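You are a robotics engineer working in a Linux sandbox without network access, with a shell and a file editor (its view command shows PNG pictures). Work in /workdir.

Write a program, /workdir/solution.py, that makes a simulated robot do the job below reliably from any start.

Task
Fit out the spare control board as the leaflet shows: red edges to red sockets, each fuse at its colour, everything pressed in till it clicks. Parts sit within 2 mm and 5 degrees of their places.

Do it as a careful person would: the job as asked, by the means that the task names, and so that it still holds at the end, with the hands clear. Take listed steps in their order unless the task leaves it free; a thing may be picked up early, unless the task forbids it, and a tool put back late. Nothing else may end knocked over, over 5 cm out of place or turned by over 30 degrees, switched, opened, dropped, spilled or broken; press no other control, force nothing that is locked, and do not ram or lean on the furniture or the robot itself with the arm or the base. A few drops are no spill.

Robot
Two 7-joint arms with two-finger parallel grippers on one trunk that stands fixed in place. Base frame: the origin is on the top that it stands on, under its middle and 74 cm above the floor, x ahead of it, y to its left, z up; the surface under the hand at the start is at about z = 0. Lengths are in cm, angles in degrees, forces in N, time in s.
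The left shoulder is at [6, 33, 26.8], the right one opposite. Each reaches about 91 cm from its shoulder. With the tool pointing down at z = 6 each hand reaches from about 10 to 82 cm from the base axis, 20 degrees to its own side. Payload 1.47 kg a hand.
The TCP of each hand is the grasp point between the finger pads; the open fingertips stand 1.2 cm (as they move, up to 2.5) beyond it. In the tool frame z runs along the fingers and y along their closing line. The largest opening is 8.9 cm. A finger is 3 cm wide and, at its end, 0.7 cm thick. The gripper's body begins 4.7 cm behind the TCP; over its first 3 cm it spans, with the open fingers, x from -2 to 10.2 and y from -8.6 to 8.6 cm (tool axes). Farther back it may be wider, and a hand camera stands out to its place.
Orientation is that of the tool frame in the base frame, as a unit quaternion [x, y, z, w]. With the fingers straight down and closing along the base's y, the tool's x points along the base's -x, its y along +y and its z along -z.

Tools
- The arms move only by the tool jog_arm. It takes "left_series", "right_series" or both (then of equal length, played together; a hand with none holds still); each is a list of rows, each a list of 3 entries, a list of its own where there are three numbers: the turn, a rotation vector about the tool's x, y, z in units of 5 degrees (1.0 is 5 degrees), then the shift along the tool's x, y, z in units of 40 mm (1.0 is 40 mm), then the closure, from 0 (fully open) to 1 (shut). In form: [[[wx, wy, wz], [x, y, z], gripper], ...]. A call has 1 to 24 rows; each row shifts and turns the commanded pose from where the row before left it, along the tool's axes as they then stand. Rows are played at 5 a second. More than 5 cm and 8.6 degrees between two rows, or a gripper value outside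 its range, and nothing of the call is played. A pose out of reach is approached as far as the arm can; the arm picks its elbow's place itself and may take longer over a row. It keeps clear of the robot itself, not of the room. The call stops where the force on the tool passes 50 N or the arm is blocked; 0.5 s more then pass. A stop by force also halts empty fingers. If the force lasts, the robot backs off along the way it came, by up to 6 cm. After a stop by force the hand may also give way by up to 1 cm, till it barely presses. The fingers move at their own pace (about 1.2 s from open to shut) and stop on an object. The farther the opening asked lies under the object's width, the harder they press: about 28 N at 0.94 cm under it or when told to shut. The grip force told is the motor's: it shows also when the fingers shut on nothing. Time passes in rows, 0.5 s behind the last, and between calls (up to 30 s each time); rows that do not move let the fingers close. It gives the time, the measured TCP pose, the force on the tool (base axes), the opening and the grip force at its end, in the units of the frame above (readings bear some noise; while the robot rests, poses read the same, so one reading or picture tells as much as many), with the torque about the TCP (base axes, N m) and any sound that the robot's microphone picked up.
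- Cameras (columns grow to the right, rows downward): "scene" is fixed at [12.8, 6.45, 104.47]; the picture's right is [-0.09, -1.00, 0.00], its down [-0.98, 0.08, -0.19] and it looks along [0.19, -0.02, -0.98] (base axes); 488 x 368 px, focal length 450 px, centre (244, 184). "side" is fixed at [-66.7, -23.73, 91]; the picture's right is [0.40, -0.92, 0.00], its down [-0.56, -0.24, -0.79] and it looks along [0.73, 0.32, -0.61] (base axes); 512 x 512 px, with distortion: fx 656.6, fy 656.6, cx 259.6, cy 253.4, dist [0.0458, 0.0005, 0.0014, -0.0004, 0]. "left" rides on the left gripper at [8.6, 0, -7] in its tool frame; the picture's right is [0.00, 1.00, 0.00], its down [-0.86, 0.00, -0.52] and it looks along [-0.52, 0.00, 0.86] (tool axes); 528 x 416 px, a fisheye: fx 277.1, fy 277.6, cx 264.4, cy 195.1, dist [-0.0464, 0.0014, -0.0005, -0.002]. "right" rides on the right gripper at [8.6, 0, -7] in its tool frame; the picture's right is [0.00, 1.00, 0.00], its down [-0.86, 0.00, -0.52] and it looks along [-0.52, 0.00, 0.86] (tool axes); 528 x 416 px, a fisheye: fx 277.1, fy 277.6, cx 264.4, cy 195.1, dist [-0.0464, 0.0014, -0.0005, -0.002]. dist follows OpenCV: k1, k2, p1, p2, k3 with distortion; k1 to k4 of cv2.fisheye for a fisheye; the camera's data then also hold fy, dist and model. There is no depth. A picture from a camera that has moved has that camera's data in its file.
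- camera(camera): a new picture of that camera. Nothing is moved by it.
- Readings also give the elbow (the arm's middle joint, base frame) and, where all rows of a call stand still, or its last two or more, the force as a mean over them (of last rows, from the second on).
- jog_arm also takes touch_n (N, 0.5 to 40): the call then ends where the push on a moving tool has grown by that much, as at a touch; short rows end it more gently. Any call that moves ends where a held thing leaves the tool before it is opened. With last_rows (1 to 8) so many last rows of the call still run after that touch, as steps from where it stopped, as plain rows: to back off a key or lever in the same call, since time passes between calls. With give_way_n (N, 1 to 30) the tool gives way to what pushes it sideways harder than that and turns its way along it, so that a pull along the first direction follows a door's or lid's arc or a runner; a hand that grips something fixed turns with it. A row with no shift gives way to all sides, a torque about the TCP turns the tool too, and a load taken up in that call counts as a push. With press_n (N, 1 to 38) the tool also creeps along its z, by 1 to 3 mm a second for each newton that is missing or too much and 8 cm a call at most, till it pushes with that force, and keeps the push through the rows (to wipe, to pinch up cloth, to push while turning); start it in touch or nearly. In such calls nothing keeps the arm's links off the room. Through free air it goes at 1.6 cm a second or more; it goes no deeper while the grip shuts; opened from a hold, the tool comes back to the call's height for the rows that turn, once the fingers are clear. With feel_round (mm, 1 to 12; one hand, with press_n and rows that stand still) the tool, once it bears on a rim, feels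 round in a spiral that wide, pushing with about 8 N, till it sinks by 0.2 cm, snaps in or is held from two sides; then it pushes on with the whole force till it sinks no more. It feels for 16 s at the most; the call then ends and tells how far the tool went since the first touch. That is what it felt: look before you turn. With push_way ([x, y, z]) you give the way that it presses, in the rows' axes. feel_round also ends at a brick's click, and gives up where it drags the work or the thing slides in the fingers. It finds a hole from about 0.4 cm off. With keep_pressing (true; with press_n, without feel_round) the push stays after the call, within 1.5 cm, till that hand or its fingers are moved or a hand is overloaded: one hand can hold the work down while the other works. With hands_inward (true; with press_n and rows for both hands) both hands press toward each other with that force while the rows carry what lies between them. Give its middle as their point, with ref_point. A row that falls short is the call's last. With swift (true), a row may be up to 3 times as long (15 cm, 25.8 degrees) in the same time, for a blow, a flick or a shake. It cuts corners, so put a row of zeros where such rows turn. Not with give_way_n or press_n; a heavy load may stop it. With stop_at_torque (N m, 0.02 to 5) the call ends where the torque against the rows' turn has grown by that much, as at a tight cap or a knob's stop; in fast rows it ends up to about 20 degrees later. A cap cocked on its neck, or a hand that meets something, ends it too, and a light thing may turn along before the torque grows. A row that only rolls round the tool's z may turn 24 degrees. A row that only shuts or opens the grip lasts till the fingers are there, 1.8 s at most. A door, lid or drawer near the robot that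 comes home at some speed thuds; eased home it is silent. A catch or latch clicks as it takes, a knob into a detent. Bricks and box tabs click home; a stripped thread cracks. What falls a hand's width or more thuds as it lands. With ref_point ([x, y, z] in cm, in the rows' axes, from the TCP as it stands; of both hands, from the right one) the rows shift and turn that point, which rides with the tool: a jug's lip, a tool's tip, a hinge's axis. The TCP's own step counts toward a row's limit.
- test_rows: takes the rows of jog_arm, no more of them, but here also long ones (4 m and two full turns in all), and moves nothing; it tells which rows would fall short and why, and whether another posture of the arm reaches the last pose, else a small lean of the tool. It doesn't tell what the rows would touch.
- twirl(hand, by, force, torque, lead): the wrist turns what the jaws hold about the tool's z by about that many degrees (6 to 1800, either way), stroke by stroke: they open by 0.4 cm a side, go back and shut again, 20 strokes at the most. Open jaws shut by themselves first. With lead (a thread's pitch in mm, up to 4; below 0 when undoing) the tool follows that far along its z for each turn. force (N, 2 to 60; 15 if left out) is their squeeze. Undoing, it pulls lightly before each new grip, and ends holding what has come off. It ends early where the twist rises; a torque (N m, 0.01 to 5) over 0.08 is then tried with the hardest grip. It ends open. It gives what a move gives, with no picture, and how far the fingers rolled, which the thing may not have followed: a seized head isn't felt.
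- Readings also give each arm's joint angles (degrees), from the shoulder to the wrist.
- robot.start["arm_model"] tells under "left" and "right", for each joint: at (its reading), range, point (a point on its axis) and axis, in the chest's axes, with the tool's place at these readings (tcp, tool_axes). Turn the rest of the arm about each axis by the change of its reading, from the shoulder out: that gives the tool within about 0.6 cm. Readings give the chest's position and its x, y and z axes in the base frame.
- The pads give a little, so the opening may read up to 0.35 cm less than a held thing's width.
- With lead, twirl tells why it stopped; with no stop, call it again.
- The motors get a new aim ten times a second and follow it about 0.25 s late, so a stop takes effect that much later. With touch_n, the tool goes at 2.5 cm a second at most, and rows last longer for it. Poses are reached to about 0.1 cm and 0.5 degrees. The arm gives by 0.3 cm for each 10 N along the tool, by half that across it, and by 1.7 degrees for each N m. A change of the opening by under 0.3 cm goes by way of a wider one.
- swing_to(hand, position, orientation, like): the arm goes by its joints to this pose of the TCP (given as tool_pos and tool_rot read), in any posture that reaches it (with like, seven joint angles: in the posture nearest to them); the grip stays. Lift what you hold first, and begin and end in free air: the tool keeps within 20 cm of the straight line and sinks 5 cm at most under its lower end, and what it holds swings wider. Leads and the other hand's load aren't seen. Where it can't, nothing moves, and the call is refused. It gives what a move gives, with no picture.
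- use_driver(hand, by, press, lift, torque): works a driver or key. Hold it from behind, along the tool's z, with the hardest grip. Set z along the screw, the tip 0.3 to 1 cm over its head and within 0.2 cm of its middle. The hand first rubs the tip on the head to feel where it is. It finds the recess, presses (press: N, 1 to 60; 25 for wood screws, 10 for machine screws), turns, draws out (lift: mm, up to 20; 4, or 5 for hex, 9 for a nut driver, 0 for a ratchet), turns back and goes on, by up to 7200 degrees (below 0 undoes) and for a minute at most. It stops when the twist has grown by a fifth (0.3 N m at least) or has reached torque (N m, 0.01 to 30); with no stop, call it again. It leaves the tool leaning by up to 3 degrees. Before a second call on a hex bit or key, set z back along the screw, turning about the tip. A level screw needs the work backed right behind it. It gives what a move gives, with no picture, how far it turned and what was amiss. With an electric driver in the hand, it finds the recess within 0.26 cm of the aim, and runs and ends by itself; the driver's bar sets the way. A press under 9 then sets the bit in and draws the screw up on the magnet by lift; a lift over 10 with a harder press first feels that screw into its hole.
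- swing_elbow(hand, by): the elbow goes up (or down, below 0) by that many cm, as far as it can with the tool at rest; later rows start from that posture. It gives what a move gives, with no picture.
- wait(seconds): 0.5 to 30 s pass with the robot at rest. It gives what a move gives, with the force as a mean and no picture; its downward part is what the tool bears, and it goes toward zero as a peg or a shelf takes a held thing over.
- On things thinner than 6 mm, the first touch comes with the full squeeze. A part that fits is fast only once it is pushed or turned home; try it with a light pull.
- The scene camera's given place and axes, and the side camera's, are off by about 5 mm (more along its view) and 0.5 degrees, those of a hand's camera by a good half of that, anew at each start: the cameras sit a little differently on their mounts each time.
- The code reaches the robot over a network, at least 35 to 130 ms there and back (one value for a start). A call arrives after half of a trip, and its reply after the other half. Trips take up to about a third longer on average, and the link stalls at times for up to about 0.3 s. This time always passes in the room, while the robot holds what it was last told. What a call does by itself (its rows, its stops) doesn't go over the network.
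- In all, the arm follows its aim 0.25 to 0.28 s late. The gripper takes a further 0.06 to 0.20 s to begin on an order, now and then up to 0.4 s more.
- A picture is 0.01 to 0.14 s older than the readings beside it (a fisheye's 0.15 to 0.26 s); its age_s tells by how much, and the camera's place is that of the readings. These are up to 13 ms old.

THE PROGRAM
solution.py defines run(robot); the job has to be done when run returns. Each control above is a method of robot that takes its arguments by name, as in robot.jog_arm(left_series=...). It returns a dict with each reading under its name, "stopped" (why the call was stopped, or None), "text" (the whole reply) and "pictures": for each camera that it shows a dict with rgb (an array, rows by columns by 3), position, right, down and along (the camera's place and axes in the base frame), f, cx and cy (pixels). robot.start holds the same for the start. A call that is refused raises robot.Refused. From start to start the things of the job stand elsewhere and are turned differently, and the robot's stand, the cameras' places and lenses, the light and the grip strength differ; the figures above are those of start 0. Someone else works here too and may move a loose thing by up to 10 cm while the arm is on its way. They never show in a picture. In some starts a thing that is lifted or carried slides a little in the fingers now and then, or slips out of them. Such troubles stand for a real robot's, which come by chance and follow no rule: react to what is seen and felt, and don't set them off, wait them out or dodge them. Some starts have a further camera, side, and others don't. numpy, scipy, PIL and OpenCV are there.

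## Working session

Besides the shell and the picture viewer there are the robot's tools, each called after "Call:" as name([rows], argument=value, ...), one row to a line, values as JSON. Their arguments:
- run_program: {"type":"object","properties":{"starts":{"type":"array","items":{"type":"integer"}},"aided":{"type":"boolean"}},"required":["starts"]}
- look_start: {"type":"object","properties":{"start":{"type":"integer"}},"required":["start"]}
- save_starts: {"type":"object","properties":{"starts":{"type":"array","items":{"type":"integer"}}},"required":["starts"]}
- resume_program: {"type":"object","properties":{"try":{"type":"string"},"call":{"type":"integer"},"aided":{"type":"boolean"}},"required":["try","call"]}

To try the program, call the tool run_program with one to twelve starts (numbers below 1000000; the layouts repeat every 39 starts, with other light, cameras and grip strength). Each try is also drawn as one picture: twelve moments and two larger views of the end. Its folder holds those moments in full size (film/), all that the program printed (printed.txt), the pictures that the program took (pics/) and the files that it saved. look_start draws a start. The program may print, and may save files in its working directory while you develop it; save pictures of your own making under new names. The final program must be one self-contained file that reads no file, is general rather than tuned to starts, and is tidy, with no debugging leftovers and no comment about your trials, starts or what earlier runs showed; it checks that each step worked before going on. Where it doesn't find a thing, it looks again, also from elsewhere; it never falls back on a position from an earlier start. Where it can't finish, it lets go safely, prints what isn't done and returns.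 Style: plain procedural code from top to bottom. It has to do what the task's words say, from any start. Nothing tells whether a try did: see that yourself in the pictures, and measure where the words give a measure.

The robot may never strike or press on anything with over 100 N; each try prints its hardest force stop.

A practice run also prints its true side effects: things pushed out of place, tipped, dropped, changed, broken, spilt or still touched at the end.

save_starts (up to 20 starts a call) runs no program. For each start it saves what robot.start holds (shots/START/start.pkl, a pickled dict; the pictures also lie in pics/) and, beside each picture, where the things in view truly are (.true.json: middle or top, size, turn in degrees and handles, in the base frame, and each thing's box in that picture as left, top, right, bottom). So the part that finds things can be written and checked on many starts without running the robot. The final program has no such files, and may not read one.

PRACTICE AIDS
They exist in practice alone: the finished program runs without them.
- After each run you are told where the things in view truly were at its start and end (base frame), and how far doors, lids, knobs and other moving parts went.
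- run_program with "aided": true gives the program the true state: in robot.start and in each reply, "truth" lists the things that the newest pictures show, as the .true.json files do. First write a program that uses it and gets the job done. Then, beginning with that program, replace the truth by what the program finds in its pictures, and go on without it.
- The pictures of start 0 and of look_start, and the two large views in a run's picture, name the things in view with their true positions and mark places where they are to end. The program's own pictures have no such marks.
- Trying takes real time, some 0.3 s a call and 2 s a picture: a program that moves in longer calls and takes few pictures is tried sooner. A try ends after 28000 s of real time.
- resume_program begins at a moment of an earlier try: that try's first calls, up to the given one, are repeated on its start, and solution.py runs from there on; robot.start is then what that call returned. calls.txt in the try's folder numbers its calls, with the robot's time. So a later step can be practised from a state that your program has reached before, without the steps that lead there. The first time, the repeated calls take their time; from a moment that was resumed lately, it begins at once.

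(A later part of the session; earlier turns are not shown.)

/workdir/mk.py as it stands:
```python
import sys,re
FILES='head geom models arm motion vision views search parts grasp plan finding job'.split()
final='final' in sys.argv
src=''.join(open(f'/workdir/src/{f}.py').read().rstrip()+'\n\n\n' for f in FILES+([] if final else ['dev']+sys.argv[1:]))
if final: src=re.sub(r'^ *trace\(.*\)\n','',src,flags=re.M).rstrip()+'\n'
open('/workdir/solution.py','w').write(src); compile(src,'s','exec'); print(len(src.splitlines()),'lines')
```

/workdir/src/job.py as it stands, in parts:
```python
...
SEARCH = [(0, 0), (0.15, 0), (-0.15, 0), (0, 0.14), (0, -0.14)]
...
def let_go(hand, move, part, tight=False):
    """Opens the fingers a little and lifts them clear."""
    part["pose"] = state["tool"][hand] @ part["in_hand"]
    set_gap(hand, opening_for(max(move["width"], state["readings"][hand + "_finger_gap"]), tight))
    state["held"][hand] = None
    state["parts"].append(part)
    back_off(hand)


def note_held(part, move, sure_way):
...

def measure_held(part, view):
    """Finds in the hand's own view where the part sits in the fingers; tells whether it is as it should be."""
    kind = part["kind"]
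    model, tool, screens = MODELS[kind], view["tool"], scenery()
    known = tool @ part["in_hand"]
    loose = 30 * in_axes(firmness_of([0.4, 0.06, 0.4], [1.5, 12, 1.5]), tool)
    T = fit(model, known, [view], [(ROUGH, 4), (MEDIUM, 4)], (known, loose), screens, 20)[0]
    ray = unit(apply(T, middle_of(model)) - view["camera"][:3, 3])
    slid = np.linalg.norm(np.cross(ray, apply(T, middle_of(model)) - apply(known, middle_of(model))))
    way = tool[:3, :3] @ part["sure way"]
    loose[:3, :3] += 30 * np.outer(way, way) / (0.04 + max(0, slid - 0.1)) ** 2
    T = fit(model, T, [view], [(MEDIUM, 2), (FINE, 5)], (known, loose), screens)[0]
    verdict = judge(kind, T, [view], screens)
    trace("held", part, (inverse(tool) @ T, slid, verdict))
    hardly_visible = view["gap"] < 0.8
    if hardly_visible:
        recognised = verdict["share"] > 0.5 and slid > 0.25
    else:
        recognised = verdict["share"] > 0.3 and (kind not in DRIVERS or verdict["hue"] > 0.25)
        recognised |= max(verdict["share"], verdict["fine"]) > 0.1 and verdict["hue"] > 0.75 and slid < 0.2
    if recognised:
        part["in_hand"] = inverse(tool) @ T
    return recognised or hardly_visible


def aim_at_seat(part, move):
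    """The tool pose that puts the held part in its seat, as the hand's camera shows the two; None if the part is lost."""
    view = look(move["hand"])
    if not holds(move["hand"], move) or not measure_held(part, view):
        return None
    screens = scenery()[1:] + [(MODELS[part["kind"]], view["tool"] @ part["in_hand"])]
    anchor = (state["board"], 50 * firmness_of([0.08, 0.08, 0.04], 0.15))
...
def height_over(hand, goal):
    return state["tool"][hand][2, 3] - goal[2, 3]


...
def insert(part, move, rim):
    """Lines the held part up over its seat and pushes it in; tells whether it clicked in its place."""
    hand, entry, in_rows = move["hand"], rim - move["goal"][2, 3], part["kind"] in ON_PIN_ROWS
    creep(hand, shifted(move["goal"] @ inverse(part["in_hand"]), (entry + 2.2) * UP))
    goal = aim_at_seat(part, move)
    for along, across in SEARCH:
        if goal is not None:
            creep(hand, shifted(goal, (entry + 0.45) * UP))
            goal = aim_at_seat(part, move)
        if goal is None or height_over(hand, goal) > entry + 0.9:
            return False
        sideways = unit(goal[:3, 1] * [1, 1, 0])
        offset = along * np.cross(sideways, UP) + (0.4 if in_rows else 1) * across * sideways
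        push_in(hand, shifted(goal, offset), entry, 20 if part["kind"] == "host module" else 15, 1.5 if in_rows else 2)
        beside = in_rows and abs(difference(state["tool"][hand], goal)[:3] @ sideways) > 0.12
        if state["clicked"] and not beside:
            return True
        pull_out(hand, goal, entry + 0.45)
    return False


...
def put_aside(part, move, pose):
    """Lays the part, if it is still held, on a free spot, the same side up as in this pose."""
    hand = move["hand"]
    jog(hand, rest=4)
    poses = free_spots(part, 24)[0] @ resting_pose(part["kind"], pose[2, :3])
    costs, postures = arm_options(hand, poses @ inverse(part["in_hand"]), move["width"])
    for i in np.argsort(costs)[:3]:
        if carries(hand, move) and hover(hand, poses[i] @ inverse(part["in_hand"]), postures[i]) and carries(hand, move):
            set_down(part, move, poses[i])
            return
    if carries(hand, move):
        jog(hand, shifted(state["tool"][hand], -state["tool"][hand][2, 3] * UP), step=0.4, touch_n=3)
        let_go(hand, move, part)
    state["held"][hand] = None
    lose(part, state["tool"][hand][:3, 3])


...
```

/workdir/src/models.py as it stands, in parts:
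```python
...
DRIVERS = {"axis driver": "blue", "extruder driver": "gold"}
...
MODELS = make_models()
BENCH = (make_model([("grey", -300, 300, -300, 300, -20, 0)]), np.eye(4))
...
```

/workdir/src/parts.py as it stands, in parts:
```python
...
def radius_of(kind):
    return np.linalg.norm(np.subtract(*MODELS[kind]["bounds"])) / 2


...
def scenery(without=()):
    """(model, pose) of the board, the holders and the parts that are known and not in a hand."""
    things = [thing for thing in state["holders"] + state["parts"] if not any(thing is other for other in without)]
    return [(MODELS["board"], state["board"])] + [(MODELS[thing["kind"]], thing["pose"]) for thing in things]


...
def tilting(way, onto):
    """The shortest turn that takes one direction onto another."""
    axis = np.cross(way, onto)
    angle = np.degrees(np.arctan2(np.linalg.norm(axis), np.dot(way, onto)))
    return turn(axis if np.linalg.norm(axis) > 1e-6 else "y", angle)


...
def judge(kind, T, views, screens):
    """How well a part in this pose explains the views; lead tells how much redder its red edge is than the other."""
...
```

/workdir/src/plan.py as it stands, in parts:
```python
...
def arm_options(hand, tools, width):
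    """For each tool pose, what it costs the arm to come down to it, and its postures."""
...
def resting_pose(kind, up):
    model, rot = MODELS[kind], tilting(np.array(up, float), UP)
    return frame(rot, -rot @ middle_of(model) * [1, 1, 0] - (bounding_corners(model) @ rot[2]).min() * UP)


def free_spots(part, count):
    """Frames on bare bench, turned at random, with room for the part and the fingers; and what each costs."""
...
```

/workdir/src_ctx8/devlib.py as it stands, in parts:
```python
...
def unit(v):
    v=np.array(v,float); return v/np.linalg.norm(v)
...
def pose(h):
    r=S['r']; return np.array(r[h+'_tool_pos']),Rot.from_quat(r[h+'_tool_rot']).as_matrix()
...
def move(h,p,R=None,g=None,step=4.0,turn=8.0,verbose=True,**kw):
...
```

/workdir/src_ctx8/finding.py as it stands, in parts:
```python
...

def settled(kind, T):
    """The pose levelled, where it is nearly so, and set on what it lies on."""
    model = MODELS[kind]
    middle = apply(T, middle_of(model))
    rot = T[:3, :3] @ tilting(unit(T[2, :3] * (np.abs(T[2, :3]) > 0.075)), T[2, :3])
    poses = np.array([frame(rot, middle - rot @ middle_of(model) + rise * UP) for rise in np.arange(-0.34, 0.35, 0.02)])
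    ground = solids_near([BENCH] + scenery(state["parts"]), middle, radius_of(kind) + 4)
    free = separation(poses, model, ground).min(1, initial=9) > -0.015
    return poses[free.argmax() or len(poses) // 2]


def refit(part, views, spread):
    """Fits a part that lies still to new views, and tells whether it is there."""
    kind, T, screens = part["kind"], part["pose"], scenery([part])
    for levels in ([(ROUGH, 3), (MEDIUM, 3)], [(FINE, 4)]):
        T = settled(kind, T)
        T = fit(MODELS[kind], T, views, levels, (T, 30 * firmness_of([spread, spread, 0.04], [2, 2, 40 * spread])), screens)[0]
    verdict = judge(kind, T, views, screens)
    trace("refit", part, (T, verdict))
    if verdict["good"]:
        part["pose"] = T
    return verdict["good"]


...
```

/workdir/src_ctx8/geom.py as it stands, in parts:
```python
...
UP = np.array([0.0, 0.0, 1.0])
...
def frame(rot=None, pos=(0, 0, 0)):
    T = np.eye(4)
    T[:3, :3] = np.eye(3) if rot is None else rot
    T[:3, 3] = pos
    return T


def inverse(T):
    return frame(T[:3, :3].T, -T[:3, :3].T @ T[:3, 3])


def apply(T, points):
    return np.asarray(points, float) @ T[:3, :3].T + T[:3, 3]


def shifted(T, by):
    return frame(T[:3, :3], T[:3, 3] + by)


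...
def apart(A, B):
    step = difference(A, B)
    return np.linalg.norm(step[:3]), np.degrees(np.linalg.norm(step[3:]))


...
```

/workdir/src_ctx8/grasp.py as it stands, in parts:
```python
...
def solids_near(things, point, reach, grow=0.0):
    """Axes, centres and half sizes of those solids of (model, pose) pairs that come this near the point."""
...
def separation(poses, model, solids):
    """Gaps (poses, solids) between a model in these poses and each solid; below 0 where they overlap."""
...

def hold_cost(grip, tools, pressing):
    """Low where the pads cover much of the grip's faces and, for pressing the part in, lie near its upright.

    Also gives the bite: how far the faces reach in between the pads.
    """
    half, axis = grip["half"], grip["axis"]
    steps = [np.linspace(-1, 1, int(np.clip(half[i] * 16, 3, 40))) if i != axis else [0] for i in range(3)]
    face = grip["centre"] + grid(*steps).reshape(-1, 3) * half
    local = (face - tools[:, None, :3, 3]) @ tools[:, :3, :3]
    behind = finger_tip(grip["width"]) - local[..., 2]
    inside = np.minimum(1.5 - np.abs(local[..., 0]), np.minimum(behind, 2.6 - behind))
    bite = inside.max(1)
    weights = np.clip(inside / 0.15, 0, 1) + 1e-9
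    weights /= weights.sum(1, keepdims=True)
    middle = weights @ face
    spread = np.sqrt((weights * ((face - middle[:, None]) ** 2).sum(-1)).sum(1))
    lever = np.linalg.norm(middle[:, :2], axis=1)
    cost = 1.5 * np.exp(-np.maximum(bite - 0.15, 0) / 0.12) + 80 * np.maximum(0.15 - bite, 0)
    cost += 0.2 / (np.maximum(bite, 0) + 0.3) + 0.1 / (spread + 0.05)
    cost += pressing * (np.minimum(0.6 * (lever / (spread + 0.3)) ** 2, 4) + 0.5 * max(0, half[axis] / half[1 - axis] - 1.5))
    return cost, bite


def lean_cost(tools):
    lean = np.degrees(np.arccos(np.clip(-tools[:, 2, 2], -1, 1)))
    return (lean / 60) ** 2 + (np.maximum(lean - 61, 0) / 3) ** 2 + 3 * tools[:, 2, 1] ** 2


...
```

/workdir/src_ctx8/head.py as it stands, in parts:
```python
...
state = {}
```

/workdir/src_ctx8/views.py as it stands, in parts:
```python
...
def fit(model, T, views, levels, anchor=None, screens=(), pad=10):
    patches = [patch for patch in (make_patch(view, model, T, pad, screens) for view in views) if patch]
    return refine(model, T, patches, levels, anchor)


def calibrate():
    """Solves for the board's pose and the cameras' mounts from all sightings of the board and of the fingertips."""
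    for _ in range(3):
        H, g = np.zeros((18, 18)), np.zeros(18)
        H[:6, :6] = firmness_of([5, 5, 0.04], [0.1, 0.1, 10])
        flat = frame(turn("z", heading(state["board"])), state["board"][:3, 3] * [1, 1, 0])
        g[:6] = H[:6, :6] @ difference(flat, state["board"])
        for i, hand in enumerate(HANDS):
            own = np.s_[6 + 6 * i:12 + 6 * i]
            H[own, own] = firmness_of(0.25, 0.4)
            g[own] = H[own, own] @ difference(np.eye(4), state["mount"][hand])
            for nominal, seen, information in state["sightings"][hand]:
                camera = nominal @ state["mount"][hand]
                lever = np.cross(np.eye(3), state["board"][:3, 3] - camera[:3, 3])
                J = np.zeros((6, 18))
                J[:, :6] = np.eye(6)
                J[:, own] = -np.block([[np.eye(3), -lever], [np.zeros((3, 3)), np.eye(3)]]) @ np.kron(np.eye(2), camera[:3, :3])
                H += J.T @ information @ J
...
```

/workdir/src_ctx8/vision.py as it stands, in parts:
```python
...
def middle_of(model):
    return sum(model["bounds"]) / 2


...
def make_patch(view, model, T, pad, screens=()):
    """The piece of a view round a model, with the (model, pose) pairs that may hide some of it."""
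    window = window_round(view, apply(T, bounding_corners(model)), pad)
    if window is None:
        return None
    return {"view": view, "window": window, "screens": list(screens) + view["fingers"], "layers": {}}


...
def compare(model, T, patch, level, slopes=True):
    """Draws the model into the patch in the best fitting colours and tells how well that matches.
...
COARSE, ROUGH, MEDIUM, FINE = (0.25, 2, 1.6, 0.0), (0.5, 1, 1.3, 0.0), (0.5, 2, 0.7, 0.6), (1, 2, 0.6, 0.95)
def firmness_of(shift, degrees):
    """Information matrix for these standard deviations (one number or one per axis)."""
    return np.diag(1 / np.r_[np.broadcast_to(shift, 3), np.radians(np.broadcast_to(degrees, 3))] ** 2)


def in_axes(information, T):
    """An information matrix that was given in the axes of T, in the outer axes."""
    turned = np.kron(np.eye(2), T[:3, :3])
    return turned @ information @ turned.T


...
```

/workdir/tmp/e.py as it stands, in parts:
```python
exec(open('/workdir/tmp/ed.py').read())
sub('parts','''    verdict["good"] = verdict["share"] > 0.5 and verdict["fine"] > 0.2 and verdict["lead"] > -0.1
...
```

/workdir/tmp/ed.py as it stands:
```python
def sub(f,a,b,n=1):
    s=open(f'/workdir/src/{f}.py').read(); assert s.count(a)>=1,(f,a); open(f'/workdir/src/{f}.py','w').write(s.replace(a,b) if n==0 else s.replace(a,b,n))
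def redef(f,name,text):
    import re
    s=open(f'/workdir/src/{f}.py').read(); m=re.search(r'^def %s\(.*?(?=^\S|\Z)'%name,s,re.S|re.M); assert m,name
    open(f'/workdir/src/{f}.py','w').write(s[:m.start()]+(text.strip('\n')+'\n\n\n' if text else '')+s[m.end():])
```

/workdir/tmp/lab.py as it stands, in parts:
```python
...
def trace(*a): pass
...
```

```bash
cd /workdir; cat tmp/h4.py; echo ------; cat tmp/h5.py; echo ------; cat tmp/ed.py; echo -----; cat tmp/sm.py; echo -----; cat tmp/fin.py; echo ----; cat tmp/lab2.py; echo ---; cat tmp/p1.py; ls runs | tail -5; ls runs/027* | head
```

```text
exec(open('/workdir/tmp/lab2.py').read())
out=[]
runs=sorted(os.path.basename(d) for r in sys.argv[2:] for d in glob.glob(f'/workdir/runs/{r}'))
for run in runs:
    L=open(f'/workdir/runs/{run}/log.txt').read().splitlines(); k=0; pushed=False
    for i,l in enumerate(L):
        if l.startswith('PLAN'): k=0; pushed=False; grip=re.findall(r'grip \d,(\d)',l)
        if 'pushed' in l: pushed=True
        m=re.search(r'held change.*was \[err (-?\d+),(-?\d+),(-?\d+) tilt (\d+)/(\d+)',l)
        if not m: continue
        k+=1; n=int(L[i-1].split()[1]) if L[i-1].startswith('  pic') else None
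        if n is None: continue
        d=pickle.load(open(f'/workdir/runs/{run}/v{n:03d}.pkl','rb')); part=d['state']['held'][d['cam']]
        if 'fuse' in part['kind'] : continue
        V=restore(run,n); part=state['held'][V['name']]; kind=part['kind']; model=MODELS[kind]; tool=V['tool']; B=state['board'][:3,:3]
        known=tool@part['in_hand']; mid=middle_of(model); screens=scenery()
        truth=apply(known,mid)-B@np.array([int(x) for x in m.groups()[:3]])/100
        def er(T): return np.r_[(apply(T,mid)-truth)@B,np.degrees(np.arccos(min(1,T[2,2])))]
        got={}
        def trace(name,a,r): got['T']=tool@r[0]; got['slid']=r[1]; got['v']=r[2]
        measure_held(dict(part),V)
        tight=30*in_axes(firmness_of([0.06,0.04,0.06],[1,1.5,1]),tool)
        T0=fit(model,known,[V],[(MEDIUM,2),(FINE,4)],(known,tight),screens)[0]
        patch=make_patch(V,model,known,20,screens)
        def cs(T):
            rs=[compare(model,T,patch,lv,False) for lv in(MEDIUM,FINE)]
            return [x for r in rs for x in ((r['cost'],r['gain'],r['contrast']) if r else (np.nan,)*3)]
        out.append(dict(run=run,n=n,k=k,pushed=pushed,kind=kind,grip=grip[-1] if grip else '?',tilt=int(m[5]),was=er(known),A=er(got['T']),T0=er(T0),cA=cs(got['T']),c0=cs(T0),ck=cs(known),slid=got['slid'],vA=got['v'],v0=judge(kind,T0,[V],screens),dA=deg(difference(inverse(tool)@got['T'],part['in_hand'])),d0=deg(difference(inverse(tool)@T0,part['in_hand']))))
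    pickle.dump(out,open(sys.argv[1],'wb'))
------
import pickle,numpy as np,sys
np.set_printoptions(precision=2,suppress=True,linewidth=200)
R=pickle.load(open('/workdir/tmp/ha.pkl','rb'))+pickle.load(open('/workdir/tmp/hb.pkl','rb'))
def e(r,k): return np.r_[r[k][:3],r[k][3]-r['tilt']]
for kind in ():
    S=[r for r in R if kind in r['kind'] and r['k']==1]
    print(kind,len(S),'first', *[f"{k} rms {np.sqrt(np.mean([e(r,k)**2 for r in S],0))}" for k in('was','A','T0')])
print()
for r in R:
    big=np.abs(r['dA'][3:]).max()>3.5 or np.linalg.norm(r['A'][:3]-r['T0'][:3])>0.12
    if (big or abs(e(r,'was')[3])>5) and r['k']>1:
        f=lambda k:'%d,%d,%d/%d'%(*np.round(100*r[k][:3]),round(r[k][3]))
        print(r['run'][:3],r['run'][9:],r['n'],r['kind'][:4],'true',r['tilt'],'was',f('was'),'A',f('A'),'T0',f('T0'),'cost %.2f %.2f'%(r['cA'][0]/r['c0'][0],r['cA'][3]/r['c0'][3]),'sh %.2f>%.2f fi %.2f>%.2f hue %.2f>%.2f'%(r['v0']['share'],r['vA']['share'],r['v0']['fine'],r['vA']['fine'],r['v0']['hue'],r['vA']['hue']))
------
def sub(f,a,b,n=1):
    s=open(f'/workdir/src/{f}.py').read(); assert s.count(a)>=1,(f,a); open(f'/workdir/src/{f}.py','w').write(s.replace(a,b) if n==0 else s.replace(a,b,n))
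def redef(f,name,text):
    import re
    s=open(f'/workdir/src/{f}.py').read(); m=re.search(r'^def %s\(.*?(?=^\S|\Z)'%name,s,re.S|re.M); assert m,name
    open(f'/workdir/src/{f}.py','w').write(s[:m.start()]+(text.strip('\n')+'\n\n\n' if text else '')+s[m.end():])
-----
import sys,re,glob
# one line per attempt
for d in sorted(glob.glob('/workdir/runs/'+sys.argv[1]+'_start*'),key=lambda d:int(d.split('start')[1])):
    if len(sys.argv)>2 and d.split('start')[1] not in sys.argv[2:]: continue
    L=open(d+'/log.txt').read().splitlines(); out=[]; cur=None
    for i,l in enumerate(L):
        if l.startswith('PLAN'):
            m=re.match(r'PLAN (\w+) (\w+).*?(None|HAND|FIT|down) ?(\w)?',l); cur=f"{i}:{m[1][:4]} {m[3][0]}{m[4] or ''} "; out.append(cur)
        elif not out: continue
        elif 'over seat' in l: out[-1]+='o'
        elif 'HEARD' in l: out[-1]+={'snap':'!','pop':'(pop)'}.get(l.split('HEARD ')[1].split()[0],'('+l.split('HEARD ')[1].split()[0]+')')
        elif l.startswith('SEATED'): out[-1]+='S'
        elif 'refit' in l and 'bad' in l: out[-1]+='b'
        elif 'identify' in l: out[-1]+='I' if 'GOOD' in l else 'i'
        elif l.startswith('MOVED') and '-69.0' not in l: out[-1]+='M'
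        elif l.startswith('REFUSED'): out[-1]+='R'
        elif 'Traceback' in l: out[-1]+='CRASH'
        if 'left the tool' in l and out: out[-1]+='(slip)'
    out=[re.sub(r'(.)\1{3,}',lambda m:f'{m[1]}x{len(m[0])}',o) for o in out]
    out=[re.sub(r'[iI]{5,}',lambda m:f'[{len(m[0])}id]',o) for o in out]
    print(d.split('/')[-1],' | '.join(out))
-----
import sys,re,glob,numpy as np
P=[(x,2.5,2.9) for x in (-5.7,-3.6,-1.5,.6,2.7)]+[(6.2,y,2.655) for y in(-.8,-2.4,-4)]+[(6.3,2.7,2.695),(1.7,-2.6,2.51),(-3.9,-2.6,2.85),(-1.5,2.5,3.57)]
P=np.array(P)
for d in sorted(glob.glob('/workdir/runs/'+sys.argv[1]+'_start*'),key=lambda d:int(d.split('start')[1])):
    R={}; pushed=[]
    for l in open(d+'/log.txt'):
        if l.startswith('PLAN'): pushed=[]
        if 'pushed tool' in l: pushed.append([float(x) for x in l.split('[')[1].split()[:3]])
        m=re.match(r'SEATED\? (\w+) \w+ \[(.*?)\].*err (-?\d+),(-?\d+),(-?\d+) tilt \d+/(\d+)',l)
        if m:
            t=np.array(m[2].split(),float)-np.array([m[3],m[4],m[5]],float)/100
            i=11 if m[1]=='fan' else np.linalg.norm(P[:11]-t,axis=1).argmin(); R[i]=(t-P[i],m[6],pushed[-2:])
    off=np.median([R[i][0] for i in R if i in(0,1,2,3,4,8,9,10)],0)
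    print(d.split('start')[1],' '.join('%d:%d,%d,%d%s'%(i,*np.round(100*(R[i][0]-off)),'/'+R[i][1] if int(R[i][1])>1 else '')+('f' if R[i][2] and R[i][2][0][2]>.3 else '') for i in sorted(R)))
----
exec(open('/workdir/tmp/lab.py').read())
def pics(run):
    return [f for f in sorted(glob.glob(f'/workdir/runs/{run}/pics/*.png'),key=lambda f:int(os.path.basename(f).split('_')[0])) if not os.path.basename(f).startswith('000')]
def restore(run,n):
    d=pickle.load(open(f'/workdir/runs/{run}/v{n:03d}.pkl','rb')); s=int(run.split('start')[1])
    if state.get('run')!=run:
        f=f'/workdir/runs/{run}/start.pkl'
        if os.path.exists(f):
            state.clear(); state.update(state_defaults,readings=pickle.load(open(f,'rb')),random=np.random.default_rng(0),sightings={h:[] for h in HANDS},fingertips={}); state['arms']={h:read_arm_model(h) for h in HANDS}
        else: begin(s)
        state.update(run=run,active='left',setbacks=0,tried=[],hints=[])
    state.update({k:v for k,v in d['state'].items() if v is not None}); state['readings'].update(d['readings'])
    state['tool']={h:tool_pose(h) for h in HANDS}
    pic=dict(d['pic'],rgb=cv2.imread(pics(run)[n-1])[:,:,::-1].copy())
    if state.get('board') is not None: note_obstacles()
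    return make_view(d['cam'],pic)
def closest(hand,q,other=None):
    arm=state['arms'][hand]; c=arm_balls(hand,q)[0]; r=arm['radii']; L=arm['links']; out={}
    def g(a,ra,b,rb): 
        d=np.linalg.norm(a[:,None]-b[None],axis=-1)-ra[:,None]-rb[None]; return round(d.min(),1)
    out['trunk']=g(c,r,TRUNK_BALLS[:,:3],TRUNK_BALLS[:,3]); o=state['arms'][other_hand(hand)]['column']; out['ocol']=g(c,r,o[:,:3],o[:,3])
    o=arm['column']; out['col']=g(c[L>=4],r[L>=4],o[:,:3],o[:,3])
    for n,(a,b) in dict(l1=(L==1,L>=4),l2=(L==2,L>=5),l34=((L==3)|(L==4),L==6)).items(): out[n]=g(c[a],r[a],c[b],r[b])
    out['wall']=[round((box_distance(c,[w])-r).min(),1) for w in state['walls']]
    return out,tool_frames(hand,q)[0][:3,3].round(1)
def restate(run,n):
    d=pickle.load(open(f'/workdir/runs/{run}/v{n:03d}.pkl','rb'))
    state.clear(); state.update(state_defaults,readings=pickle.load(open(f'/workdir/runs/{run}/start.pkl','rb')),random=np.random.default_rng(0),sightings={h:[] for h in HANDS},fingertips={}); state['arms']={h:read_arm_model(h) for h in HANDS}
    state.update(run=run,active=d['cam'],setbacks=0,tried=[],hints=[])
    state.update({k:v for k,v in d['state'].items() if v is not None}); state['readings'].update(d['readings'])
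    state['tool']={h:tool_pose(h) for h in HANDS}
    clear_map(); state['map']['weight']+=1; note_obstacles()
def put(hand,q): state['readings'][hand+'_joint angles']=list(q); state['tool'][hand]=tool_frames(hand,q)[0]
---
exec(open('/workdir/tmp/lab.py').read())
def world(s):
    st=begin(s); th=TRUTH[s]; L=next((t for t in th if t['name']=='leaflet'),None)
    if L is None: return False
    yaw=min((-90,-135),key=lambda y:abs((L['yaw']-y+45)%90-45))
    state['board']=frame(turn('z',yaw),L['centre'])@frame(None,[0,-30.9,-L['centre'][2]])
    state.update(active='left',setbacks=0,tried=[],hints=[],tool={h:tool_pose(h) for h in HANDS})
    LF=state['board']@frame(None,[0,30.9,0]); globals()['find_leaflet']=lambda v:LF; note_room([])
    fz=list(FUSES.values())
    state['holders']=[dict(kind=t['name'],pose=frame(turn('z',t['yaw']),np.array(t['centre'])*[1,1,0])) for t in th if t['name'].endswith('holder')][:2]
    for t in th:
        k=t['name']
        if k=='blade fuse':
            if not fz: continue
            k=fz.pop()
        if k not in GRIPS: continue
        rot=turn('z',t['yaw'])@turn('x' if 'fuse' in k or s%2 else 'y',t['tilt']*(1 if s%3 else -1))
        T=frame(rot,np.array(t['centre'])-rot@middle_of(MODELS[k]))
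        state['parts'].append(dict(kind=k,pose=settled(k,T),seated=False,tilt=t['tilt']))
    clear_map(); state['map']['weight']+=1; note_obstacles()
    state['parking']={h:choose_parking(h) for h in HANDS}
    return True
def desc(part,m):
    if m is None: return 'None'
    ln=lambda T:round(np.degrees(np.arccos(-T[2,2])))*(1 if T[2,0]>0 else -1)
    ds=lambda m:f"{m['hand'][0]} {m['cost']:.1f} g{m['axis']} b{m['bite']:.2f} {apply(m['tool'],[0,0,finger_tip(m['width'])]).round(1)}"
    if 'taker' in m: return f"HAND {ds(m)} ln {ln(part['pose']@m['tool'])} | {ds(m['taker'])} ln {ln(m['taker']['goal']@m['taker']['tool'])} meet {apply(inverse(state['board']),m['meeting'][:3,3]).round()} {ln(m['meeting']@m['tool'])} {ln(m['meeting']@m['taker']['tool'])}"
    return f"{'FIT' if m['fitting'] else 'down'} {ds(m)} ln {ln(part['pose']@m['tool'])}>{ln(m['goal']@m['tool'])}"
if len(sys.argv)>1 and sys.argv[0].endswith('p1.py'):
  for s in map(int,sys.argv[1:]):
    if not world(s): continue
    print('start',s)
    for kind,place,rim in STEPS:
        c=[p for p in loose_parts() if p['kind']==kind]
        if not c: continue
        part=c[0]
        if os.environ.get('K') and not kind.startswith(os.environ['K']):
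            part['pose']=state['board']@frame(None,place); part['seated']=True; continue
        for i in range(3):
            t=time.time(); part2,m=plan_move(part,place)
            if m is None or 'taker' in m or not m['fitting'] or m['cost']>3 or (os.environ.get('K') and kind.startswith(os.environ['K'])):
                print(re.sub(r' +',' ',f"{s} {kind} {part['tilt']} {apply(inverse(state['board']),centre_of(part)).round()[:2]} {desc(part,m)} {time.time()-t:.0f}s"),flush=True)
            if m is None: forget(part); break
            m=m.get('taker',m); part['pose']=m['goal']
            if m['fitting']: part['seated']=True; break
027_start26
027_start30
027_start35
027_start37
027_start4
runs/027_start0:
calls.txt
film
film.png
log.txt
pics
printed.txt
solution.py
start.pkl
swings.pkl
```

```bash
cd /workdir; grep -h "refit.*bad" runs/02[3-7]_start*/log.txt | sed 's/  */ /g' | awk '{print}' | sed 's/up \[[^]]*\]//' | cut -c1-200 | head -70
```

```text
 refit extruder driver [-33.99 10.17 0.91]  [err -4,2,-23 tilt 11/0] moved [-0.13 -0.03 0. 0.2 -0.08 -5.95] sh 0.43 fi 0.33 hue 0.93 lead 0.15 g 113 bad
 refit host module [-13.94 -13.35 1.05]  [err 1,5,6 tilt 1/0] moved [-0.04 -0.01 -0.02 0.44 0.79 0.41] sh 0.61 fi 0.18 hue 0.80 lead 0.59 g 401 bad
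 refit host module [-13.94 -13.32 1.05]  [err 1,7,6 tilt 0/0] moved [-0.04 -0.02 -0.02 0.94 0.55 -0.24] sh 0.64 fi 0.18 hue 0.89 lead 0.58 g 428 bad
 refit host module [-13.94 -13.36 1.04]  [err 1,4,5 tilt 1/0] moved [-0.04 -0.01 -0.03 0.73 1.01 0.15] sh 0.63 fi 0.17 hue 0.82 lead 0.58 g 402 bad
 refit host module [18.67 13.44 1.08]  [err -3,-1,5 tilt 1/0] moved [-0.01 -0. -0. 0.6 -0.48 -0.1 ] sh 0.70 fi 0.18 hue 0.89 lead 0.41 g 569 bad
 refit fan bridge [ 0.62 13.99 2.01]  moved [-0.03 0.31 -0.01 0.2 0.18 9.63] sh -4.58 fi -2.80 hue 0.86 lead 0.00 g -2155 bad
 refit host module [ -3.26 -18.21 1.04]  [err -12,0,5 tilt 1/0] moved [-0.01 -0.02 0.01 -1.75 -0.8 -0.27] sh -0.10 fi 0.24 hue 0.90 lead 0.66 g -78 bad
 refit host module [ -3.26 -18.25 1.06]  [err -11,-4,6 tilt 2/0] moved [-0.04 -0.02 0.01 -1.91 -1.13 -0.29] sh -0.14 fi 0.33 hue 0.90 lead 0.72 g -99 bad
 refit host module [ -3.28 -18.23 1.05]  [err -13,-2,5 tilt 2/0] moved [-0.03 0.01 -0.03 -1.82 -0.55 -0.52] sh -0.09 fi 0.27 hue 0.90 lead 0.68 g -66 bad
 refit host module [ -3.26 -18.26 1.06]  [err -11,-5,6 tilt 2/0] moved [-0.06 -0.06 0.02 -2.15 -0.37 -0.21] sh -0.24 fi 0.27 hue 0.90 lead 0.66 g -175 bad
 refit host module [ -3.24 -18.24 1.17]  [err -9,-3,17 tilt 1/0] moved [-0.01 -0.01 0.09 -0.1 0.52 -0.2 ] sh 0.43 fi 0.31 hue 0.89 lead 0.43 g 776 bad
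 refit host module [ -3.25 -18.24 1.06]  [err -11,-3,6 tilt 1/0] moved [-0.02 -0.01 -0. -1.45 -0.75 0.03] sh -0.15 fi 0.19 hue 0.90 lead 0.66 g -102 bad
 refit host module [ -3.19 -18.23 1.07]  [err -3,-2,6 tilt 1/0] moved [-0.05 -0.05 -0.01 -0.9 0.24 -0.28] sh -0.12 fi 0.30 hue 0.91 lead 0.62 g -88 bad
 refit host module [ -3.2 -18.22 1.07]  [err -4,-1,6 tilt 0/0] moved [-0.01 -0.03 0.03 -0.53 -0.17 0.03] sh -0.19 fi 0.35 hue 0.91 lead 0.70 g -135 bad
 refit fan bridge [ 0.74 -16.65 1.99]  moved [-0.19 0.02 -0.02 0.25 0.38 0.26] sh -5.73 fi -6.32 hue 0.89 lead 0.00 g -1007 bad
```

```bash
cd /workdir; cp -r src src_ctx9; cat > tmp/e40.py <<'EOF'
exec(open('/workdir/tmp/ed.py').read())
redef('job','measure_held','''
def measure_held(part, view):
    """Finds in the hand's own view where the part sits in the fingers; tells whether it is as it should be."""
    kind = part["kind"]
    model, tool, screens = MODELS[kind], view["tool"], scenery()
    known = tool @ part["in_hand"]
    loose = 30 * in_axes(firmness_of([0.4, 0.06, 0.4], [1.5, 12, 1.5]), tool)
    T = fit(model, known, [view], [(ROUGH, 4), (MEDIUM, 4)], (known, loose), screens, 20)[0]
    ray = unit(apply(T, middle_of(model)) - view["camera"][:3, 3])
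    slid = np.linalg.norm(np.cross(ray, apply(T, middle_of(model)) - apply(known, middle_of(model))))
    way = tool[:3, :3] @ part["sure way"]
    loose[:3, :3] += 30 * np.outer(way, way) / (0.04 + max(0, slid - 0.1)) ** 2
    T = fit(model, T, [view], [(MEDIUM, 2), (FINE, 5)], (known, loose), screens)[0]
    hardly_visible, patch = view["gap"] < 0.8, make_patch(view, model, known, 20, screens)
    if patch and not hardly_visible:
        firm = 30 * in_axes(firmness_of([0.06, 0.04, 0.06], [1, 1.5, 1]), tool)
        unmoved = fit(model, known, [view], [(MEDIUM, 2), (FINE, 4)], (known, firm), screens)[0]
        results = [compare(model, pose, patch, FINE, False) for pose in (T, unmoved)]
        if all(results) and results[0]["cost"] > 0.89 * results[1]["cost"]:
            T, slid = unmoved, 0
    verdict = judge(kind, T, [view], screens)
    trace("held", part, (inverse(tool) @ T, slid, verdict))
    if hardly_visible:
        recognised = verdict["share"] > 0.5 and slid > 0.25
    else:
        recognised = verdict["share"] > 0.3 and (kind not in DRIVERS or verdict["hue"] > 0.25)
        recognised |= max(verdict["share"], verdict["fine"]) > 0.1 and verdict["hue"] > 0.75 and slid < 0.2
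    if recognised:
        part["in_hand"] = inverse(tool) @ T
    return recognised or hardly_visible
''')
redef('finding','settled','''
def settled(kind, T):
    """The pose levelled, where it is nearly so, and set on what it lies on."""
    model, rises = MODELS[kind], np.arange(-0.34, 0.35, 0.02)
    middle = apply(T, middle_of(model))
    rot = T[:3, :3] @ tilting(unit(T[2, :3] * (np.abs(T[2, :3]) > 0.075)), T[2, :3])
    levelled = frame(rot, middle - rot @ middle_of(model))
    ground = solids_near([BENCH] + scenery(state["parts"]), middle, radius_of(kind) + 4)
    gaps = separation([shifted(levelled, rise * UP) for rise in rises], model, ground)
    lowest = (gaps.min(1, initial=9) > -0.015).argmax()
    sure = lowest > 0 and (gaps[lowest - 1].argmin() == 0 or abs(rises[lowest]) < 0.15)
    return shifted(levelled, sure * rises[lowest] * UP)
''')
sub('finding','''    if verdict["good"]:
        part["pose"] = T
    return verdict["good"]
''','''    distance, angle = apart(T, part["pose"])
    as_before = distance < 0.15 and angle < 3 and verdict["fine"] > 0.15 and verdict["hue"] > 0.75 and verdict["lead"] > 0.1
    if verdict["good"] or as_before:
        part["pose"] = T
    return verdict["good"] or as_before
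''')
sub('views','firmness_of(0.25, 0.4)','firmness_of([0.25, 0.25, 0.55], 0.4)')
sub('grasp','''    return cost, bite
''','''    if pressing and half[2] < 0.25:
        cost += 1.5 * (bite < 0.6) * (lean_of(tools) / 28) ** 4
    return cost, bite
''')
sub('grasp','''def hold_cost(''','''def lean_of(tools):
    return np.degrees(np.arccos(np.clip(-tools[:, 2, 2], -1, 1)))


def hold_cost(''')
sub('grasp','''    lean = np.degrees(np.arccos(np.clip(-tools[:, 2, 2], -1, 1)))
    return (lean / 60)''','''    lean = lean_of(tools)
    return (lean / 60)''')
sub('grasp','''    Also gives the bite:''','''    A flat grip must not be pressed at a slant, or it pivots. Also gives the bite:''')
sub('job','''    poses = free_spots(part, 24)[0] @ resting_pose(part["kind"], pose[2, :3])
    costs, postures = arm_options(hand, poses @ inverse(part["in_hand"]), move["width"])
''','''    part["pose"] = state["tool"][hand] @ part["in_hand"]
    spots, spot_costs = free_spots(part, 48)
    poses = spots @ resting_pose(part["kind"], pose[2, :3])
    costs, postures = arm_options(hand, poses @ inverse(part["in_hand"]), move["width"])
    ways = np.array([apart(T, part["pose"]) for T in poses])
    costs += spot_costs + ways @ [1 / 15, 1 / 120]
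''')
sub('job','''    goal = aim_at_seat(part, move)
    for along, across in SEARCH:''','''    goal = aim_at_seat(part, move)
    at_first = part["in_hand"]
    for along, across in SEARCH:''')
sub('job','''        if goal is None or height_over(hand, goal) > entry + 0.9:
''','''        if goal is None or height_over(hand, goal) > entry + 0.9 or apart(part["in_hand"], at_first)[1] > 15:
''')
EOF
python tmp/e40.py && python mk.py && cat tmp/lab.py | head -30 && time K=radio python tmp/p1.py 12 2 5 14 19 36 28 30 11 37 26 21 10 35 13 24 25 8 4
```

```text
2533 lines
import os; os.environ['OMP_NUM_THREADS']=os.environ['OPENBLAS_NUM_THREADS']='1'
import sys,glob,pickle,time,json,re
for f in 'head geom models arm motion vision views search parts grasp plan finding job'.split():
    if os.path.exists(f'/workdir/src/{f}.py'): exec(compile(open(f'/workdir/src/{f}.py').read(),f,'exec'))
cv2.setNumThreads(1)
np.set_printoptions(precision=3,suppress=True,linewidth=200)
def trace(*a): pass
def deg(d): return np.r_[d[:3],np.degrees(d[3:])]
TRUTH=pickle.load(open('/workdir/tmp/truth.pkl','rb'))
state_defaults={'wall margin':2.0}
def begin(s):
    st=pickle.load(open(f'/workdir/shots/{s%39 if not os.path.exists(f"/workdir/shots/{s}") else s}/start.pkl','rb')); state.clear()
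    state.update(state_defaults,readings=dict(st),random=np.random.default_rng(0),mount={h:np.eye(4) for h in HANDS},held={h:None for h in HANDS},sightings={h:[] for h in HANDS},fingertips={},parts=[],holders=[])
    state['arms']={h:read_arm_model(h) for h in HANDS}
    state['camera_in_tool']={h:inverse(tool_pose(h))@camera_frame(st['pictures'][h]) for h in HANDS}
    return st
def load(f,mount=False):
    d=pickle.load(open(f,'rb')); c=d['cam']
    state['readings'][c+'_finger_gap']=d['gap']
    if 'readings' in d: state['readings'].update(d['readings'])
    else:
        for h in HANDS: state['readings'][h+'_joint angles']=[0,0,0,0,0,0,0]
    if mount: state['mount']=d['mount']
    state['camera_in_tool']=d['cit']
    v=make_view(c,d['pic']); v['file']=f; v['d']=d; return v
def show(model,T,patch,size=None):
    r=compare(model,T,patch,FINE,False) if patch else None
    if r is None: return (np.zeros((size,size*2,3),np.uint8))
    im=patch_layer(patch,1,2)[0]
    syn=blur((r['cover']@r['colours']+(1-r['cover'].sum(2))[...,None]*r['behind']).astype(np.float32),.62)*r['mask']
start 12
12 radio module 41 [2. 8.] down l 10.7 g1 b0.38 [2.1 0. 0.5] ln -36>5 2s
12 radio module 41 [-36. 14.] FIT l 4.2 g0 b0.28 [0. 0.6 1.1] ln 0>0 0s
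start 2
2 radio module 0 [23. -7.] down l 6.2 g1 b0.56 [0.9 0. 0.7] ln -15>-15 1s
2 radio module 0 [-16. -9.] FIT l 1.9 g0 b0.28 [ 0. -0. 1.1] ln 0>0 0s
start 5
5 radio module 0 [24. 2.] FIT r 5.4 g0 b0.23 [0. 1.1 1.7] ln -25>-25 0s
start 14
14 radio module 0 [10. 15.] FIT l 2.1 g0 b0.29 [0. 0.7 1.1] ln 0>0 0s
start 19
19 radio module 0 [28. 12.] FIT l 1.8 g0 b0.29 [0. 0.7 1.1] ln 0>0 0s
start 36
36 radio module 25 [-1. -7.] FIT r 3.5 g0 b0.27 [0. 1. 1.2] ln 25>1 0s
start 28
28 radio module 0 [ 2. -18.] FIT r 1.8 g0 b0.29 [0. 0.7 1.1] ln 0>0 0s
start 30
30 radio module 0 [ 2. 12.] FIT l 2.0 g0 b0.29 [0. 0.7 1.1] ln 0>0 0s
start 11
11 radio module 33 [22. 9.] FIT l 2.0 g0 b0.28 [0. 0.8 1.1] ln 33>0 0s
start 37
37 radio module 41 [ 3. -7.] FIT r 3.5 g0 b0.27 [0. 0.6 1.3] ln 46>5 0s
start 26
26 radio module 7 [30. 3.] FIT l 4.6 g0 b0.25 [ 0. -1.2 1.7] ln -26>-25 0s
start 21
21 radio module 0 [46. 11.] FIT l 2.0 g0 b0.23 [ 0. -0.1 1.2] ln -5>-5 0s
start 10
10 radio module 0 [ 2. -13.] FIT r 2.7 g0 b0.24 [0. 1. 1.5] ln -15>-15 0s
start 35
35 radio module 0 [27. -7.] FIT r 5.4 g0 b0.24 [0. 1. 1.5] ln -15>-15 0s
start 13
13 radio module 0 [15. 8.] FIT r 1.7 g0 b0.28 [0. 0.6 1.1] ln 0>0 0s
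start 24
24 radio module 0 [ 15. -14.] FIT l 2.3 g0 b0.29 [0. 0.7 1.1] ln 0>0 0s
start 25
25 radio module 0 [6. 9.] FIT l 1.8 g0 b0.29 [0. 0.7 1.1] ln 0>0 0s
start 8
8 radio module 0 [12. 12.] FIT l 1.6 g0 b0.29 [0. 0.7 1.1] ln 0>0 0s
start 4
4 radio module 0 [ 22. -11.] FIT r 5.0 g0 b0.22 [ 0. -1. 1.8] ln 25>25 0s
real	0m11.584s
user	0m10.955s
sys	0m0.584s
```

```bash
cd /workdir; for r in $(ls runs | cut -d_ -f1 | sort -u); do echo -n "$r: "; ls -d runs/${r}_* | sed 's/.*start//' | sort -n | tr '\n' ' '; echo; done; df -h /workdir | tail -1; du -sh runs
```

```text
003: 0 
004: 0 
005: 0 
006: 0 
007: 0 
008: 0 
009: 0 
010: 5 12 19 36 
011: 0 2 7 36 
012: 0 2 7 12 
013: 0 2 7 36 
014: 0 2 7 14 
015: 0 2 7 
016: 7 
017: 7 
018: 7 
019: 0 7 
020: 0 2 5 7 12 14 19 36 
021: 2 5 7 12 14 19 28 36 
022: 5 
023: 10 11 12 21 26 30 35 37 
024: 37 
025: 37 
026: 37 
027: 0 4 10 12 15 21 26 30 35 37 
/dev/vda        252G  2.9G   79G   4% /
1.3G	runs
```

```bash
cd /workdir; cat > tmp/lint.py <<'EOF'
import ast,re,sys
FILES='head geom models arm motion vision views search parts grasp plan finding job'.split()
src=''
for f in FILES:
    s=open(f'/workdir/src/{f}.py').read()
    for i,l in enumerate(s.splitlines(),1):
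        if len(l)>120 and 'trace(' not in l: print(f,i,len(l))
    src+=s+'\n\n'
src=re.sub(r'^( *)trace\(.*\)\n',r'\1pass\n',src,flags=re.M)
t=ast.parse(src)
loads={}
for n in ast.walk(t):
    if isinstance(n,ast.Name) and isinstance(n.ctx,ast.Load): loads[n.id]=loads.get(n.id,0)+1
import builtins
top=set()
for n in t.body:
    names=[n.name] if isinstance(n,ast.FunctionDef) else [x.id for a in getattr(n,'targets',[]) for x in ast.walk(a) if isinstance(x,ast.Name)] if isinstance(n,ast.Assign) else [(a.asname or a.name) for a in getattr(n,'names',[])]
    top|=set(names)
    for k in names:
        if k not in loads: print('unused top',k)
for n in t.body:
    if isinstance(n,ast.FunctionDef):
        st={x.id for x in ast.walk(n) if isinstance(x,ast.Name) and isinstance(x.ctx,ast.Store)}|{a.arg for x in ast.walk(n) if isinstance(x,(ast.FunctionDef,ast.Lambda)) for a in x.args.args+[y for y in (x.args.vararg,x.args.kwarg) if y]}|{x.name for x in ast.walk(n) if isinstance(x,(ast.ExceptHandler,ast.FunctionDef)) and x is not n and x.name}
        ld={x.id for x in ast.walk(n) if isinstance(x,ast.Name) and isinstance(x.ctx,ast.Load)}
        for k in st-ld-{'_'}: print('unused local',n.name,k)
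        for k in ld-st-top-set(dir(builtins)): print('UNDEFINED',n.name,k)
        for k in st&top: print('shadows',n.name,k)
keys=re.findall(r'"([a-zA-Z_ ]+)"\s*:',src)+re.findall(r'\["([a-zA-Z_ ]+)"\]\s*=',src)
print('keys once',[k for k in set(keys) if src.count('"%s"'%k)==1])
EOF
python tmp/lint.py | tr '\n' ';'
```

```text
models 11 141;models 91 126;models 107 122;models 118 134;models 130 121;models 131 124;models 138 132;arm 39 121;arm 205 122;arm 208 123;vision 162 122;views 91 128;search 98 121;search 108 121;parts 40 122;parts 49 125;parts 94 121;parts 142 124;parts 161 127;parts 192 121;parts 198 124;parts 217 137;grasp 30 124;grasp 71 127;grasp 87 125;grasp 101 123;grasp 107 121;grasp 109 121;grasp 113 125;plan 16 126;plan 20 123;plan 42 122;plan 51 123;plan 56 125;plan 133 129;plan 141 135;plan 160 134;plan 178 121;plan 179 124;plan 232 144;finding 3 125;finding 37 125;finding 144 127;finding 148 124;finding 223 127;finding 246 128;job 14 122;job 148 122;job 232 137;job 267 127;job 286 121;job 307 124;job 351 126;unused top run;UNDEFINED jog step;UNDEFINED jog rest;UNDEFINED creep touch_n;UNDEFINED creep step;UNDEFINED creep rest;unused local swing refusal;shadows first_look raised;keys once ['push_way', 'J', 'red hole', 'mask', 'behind', '_series', 'rest', 'area', 'residual', 'press_n', 'cover', 'groups'];
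```

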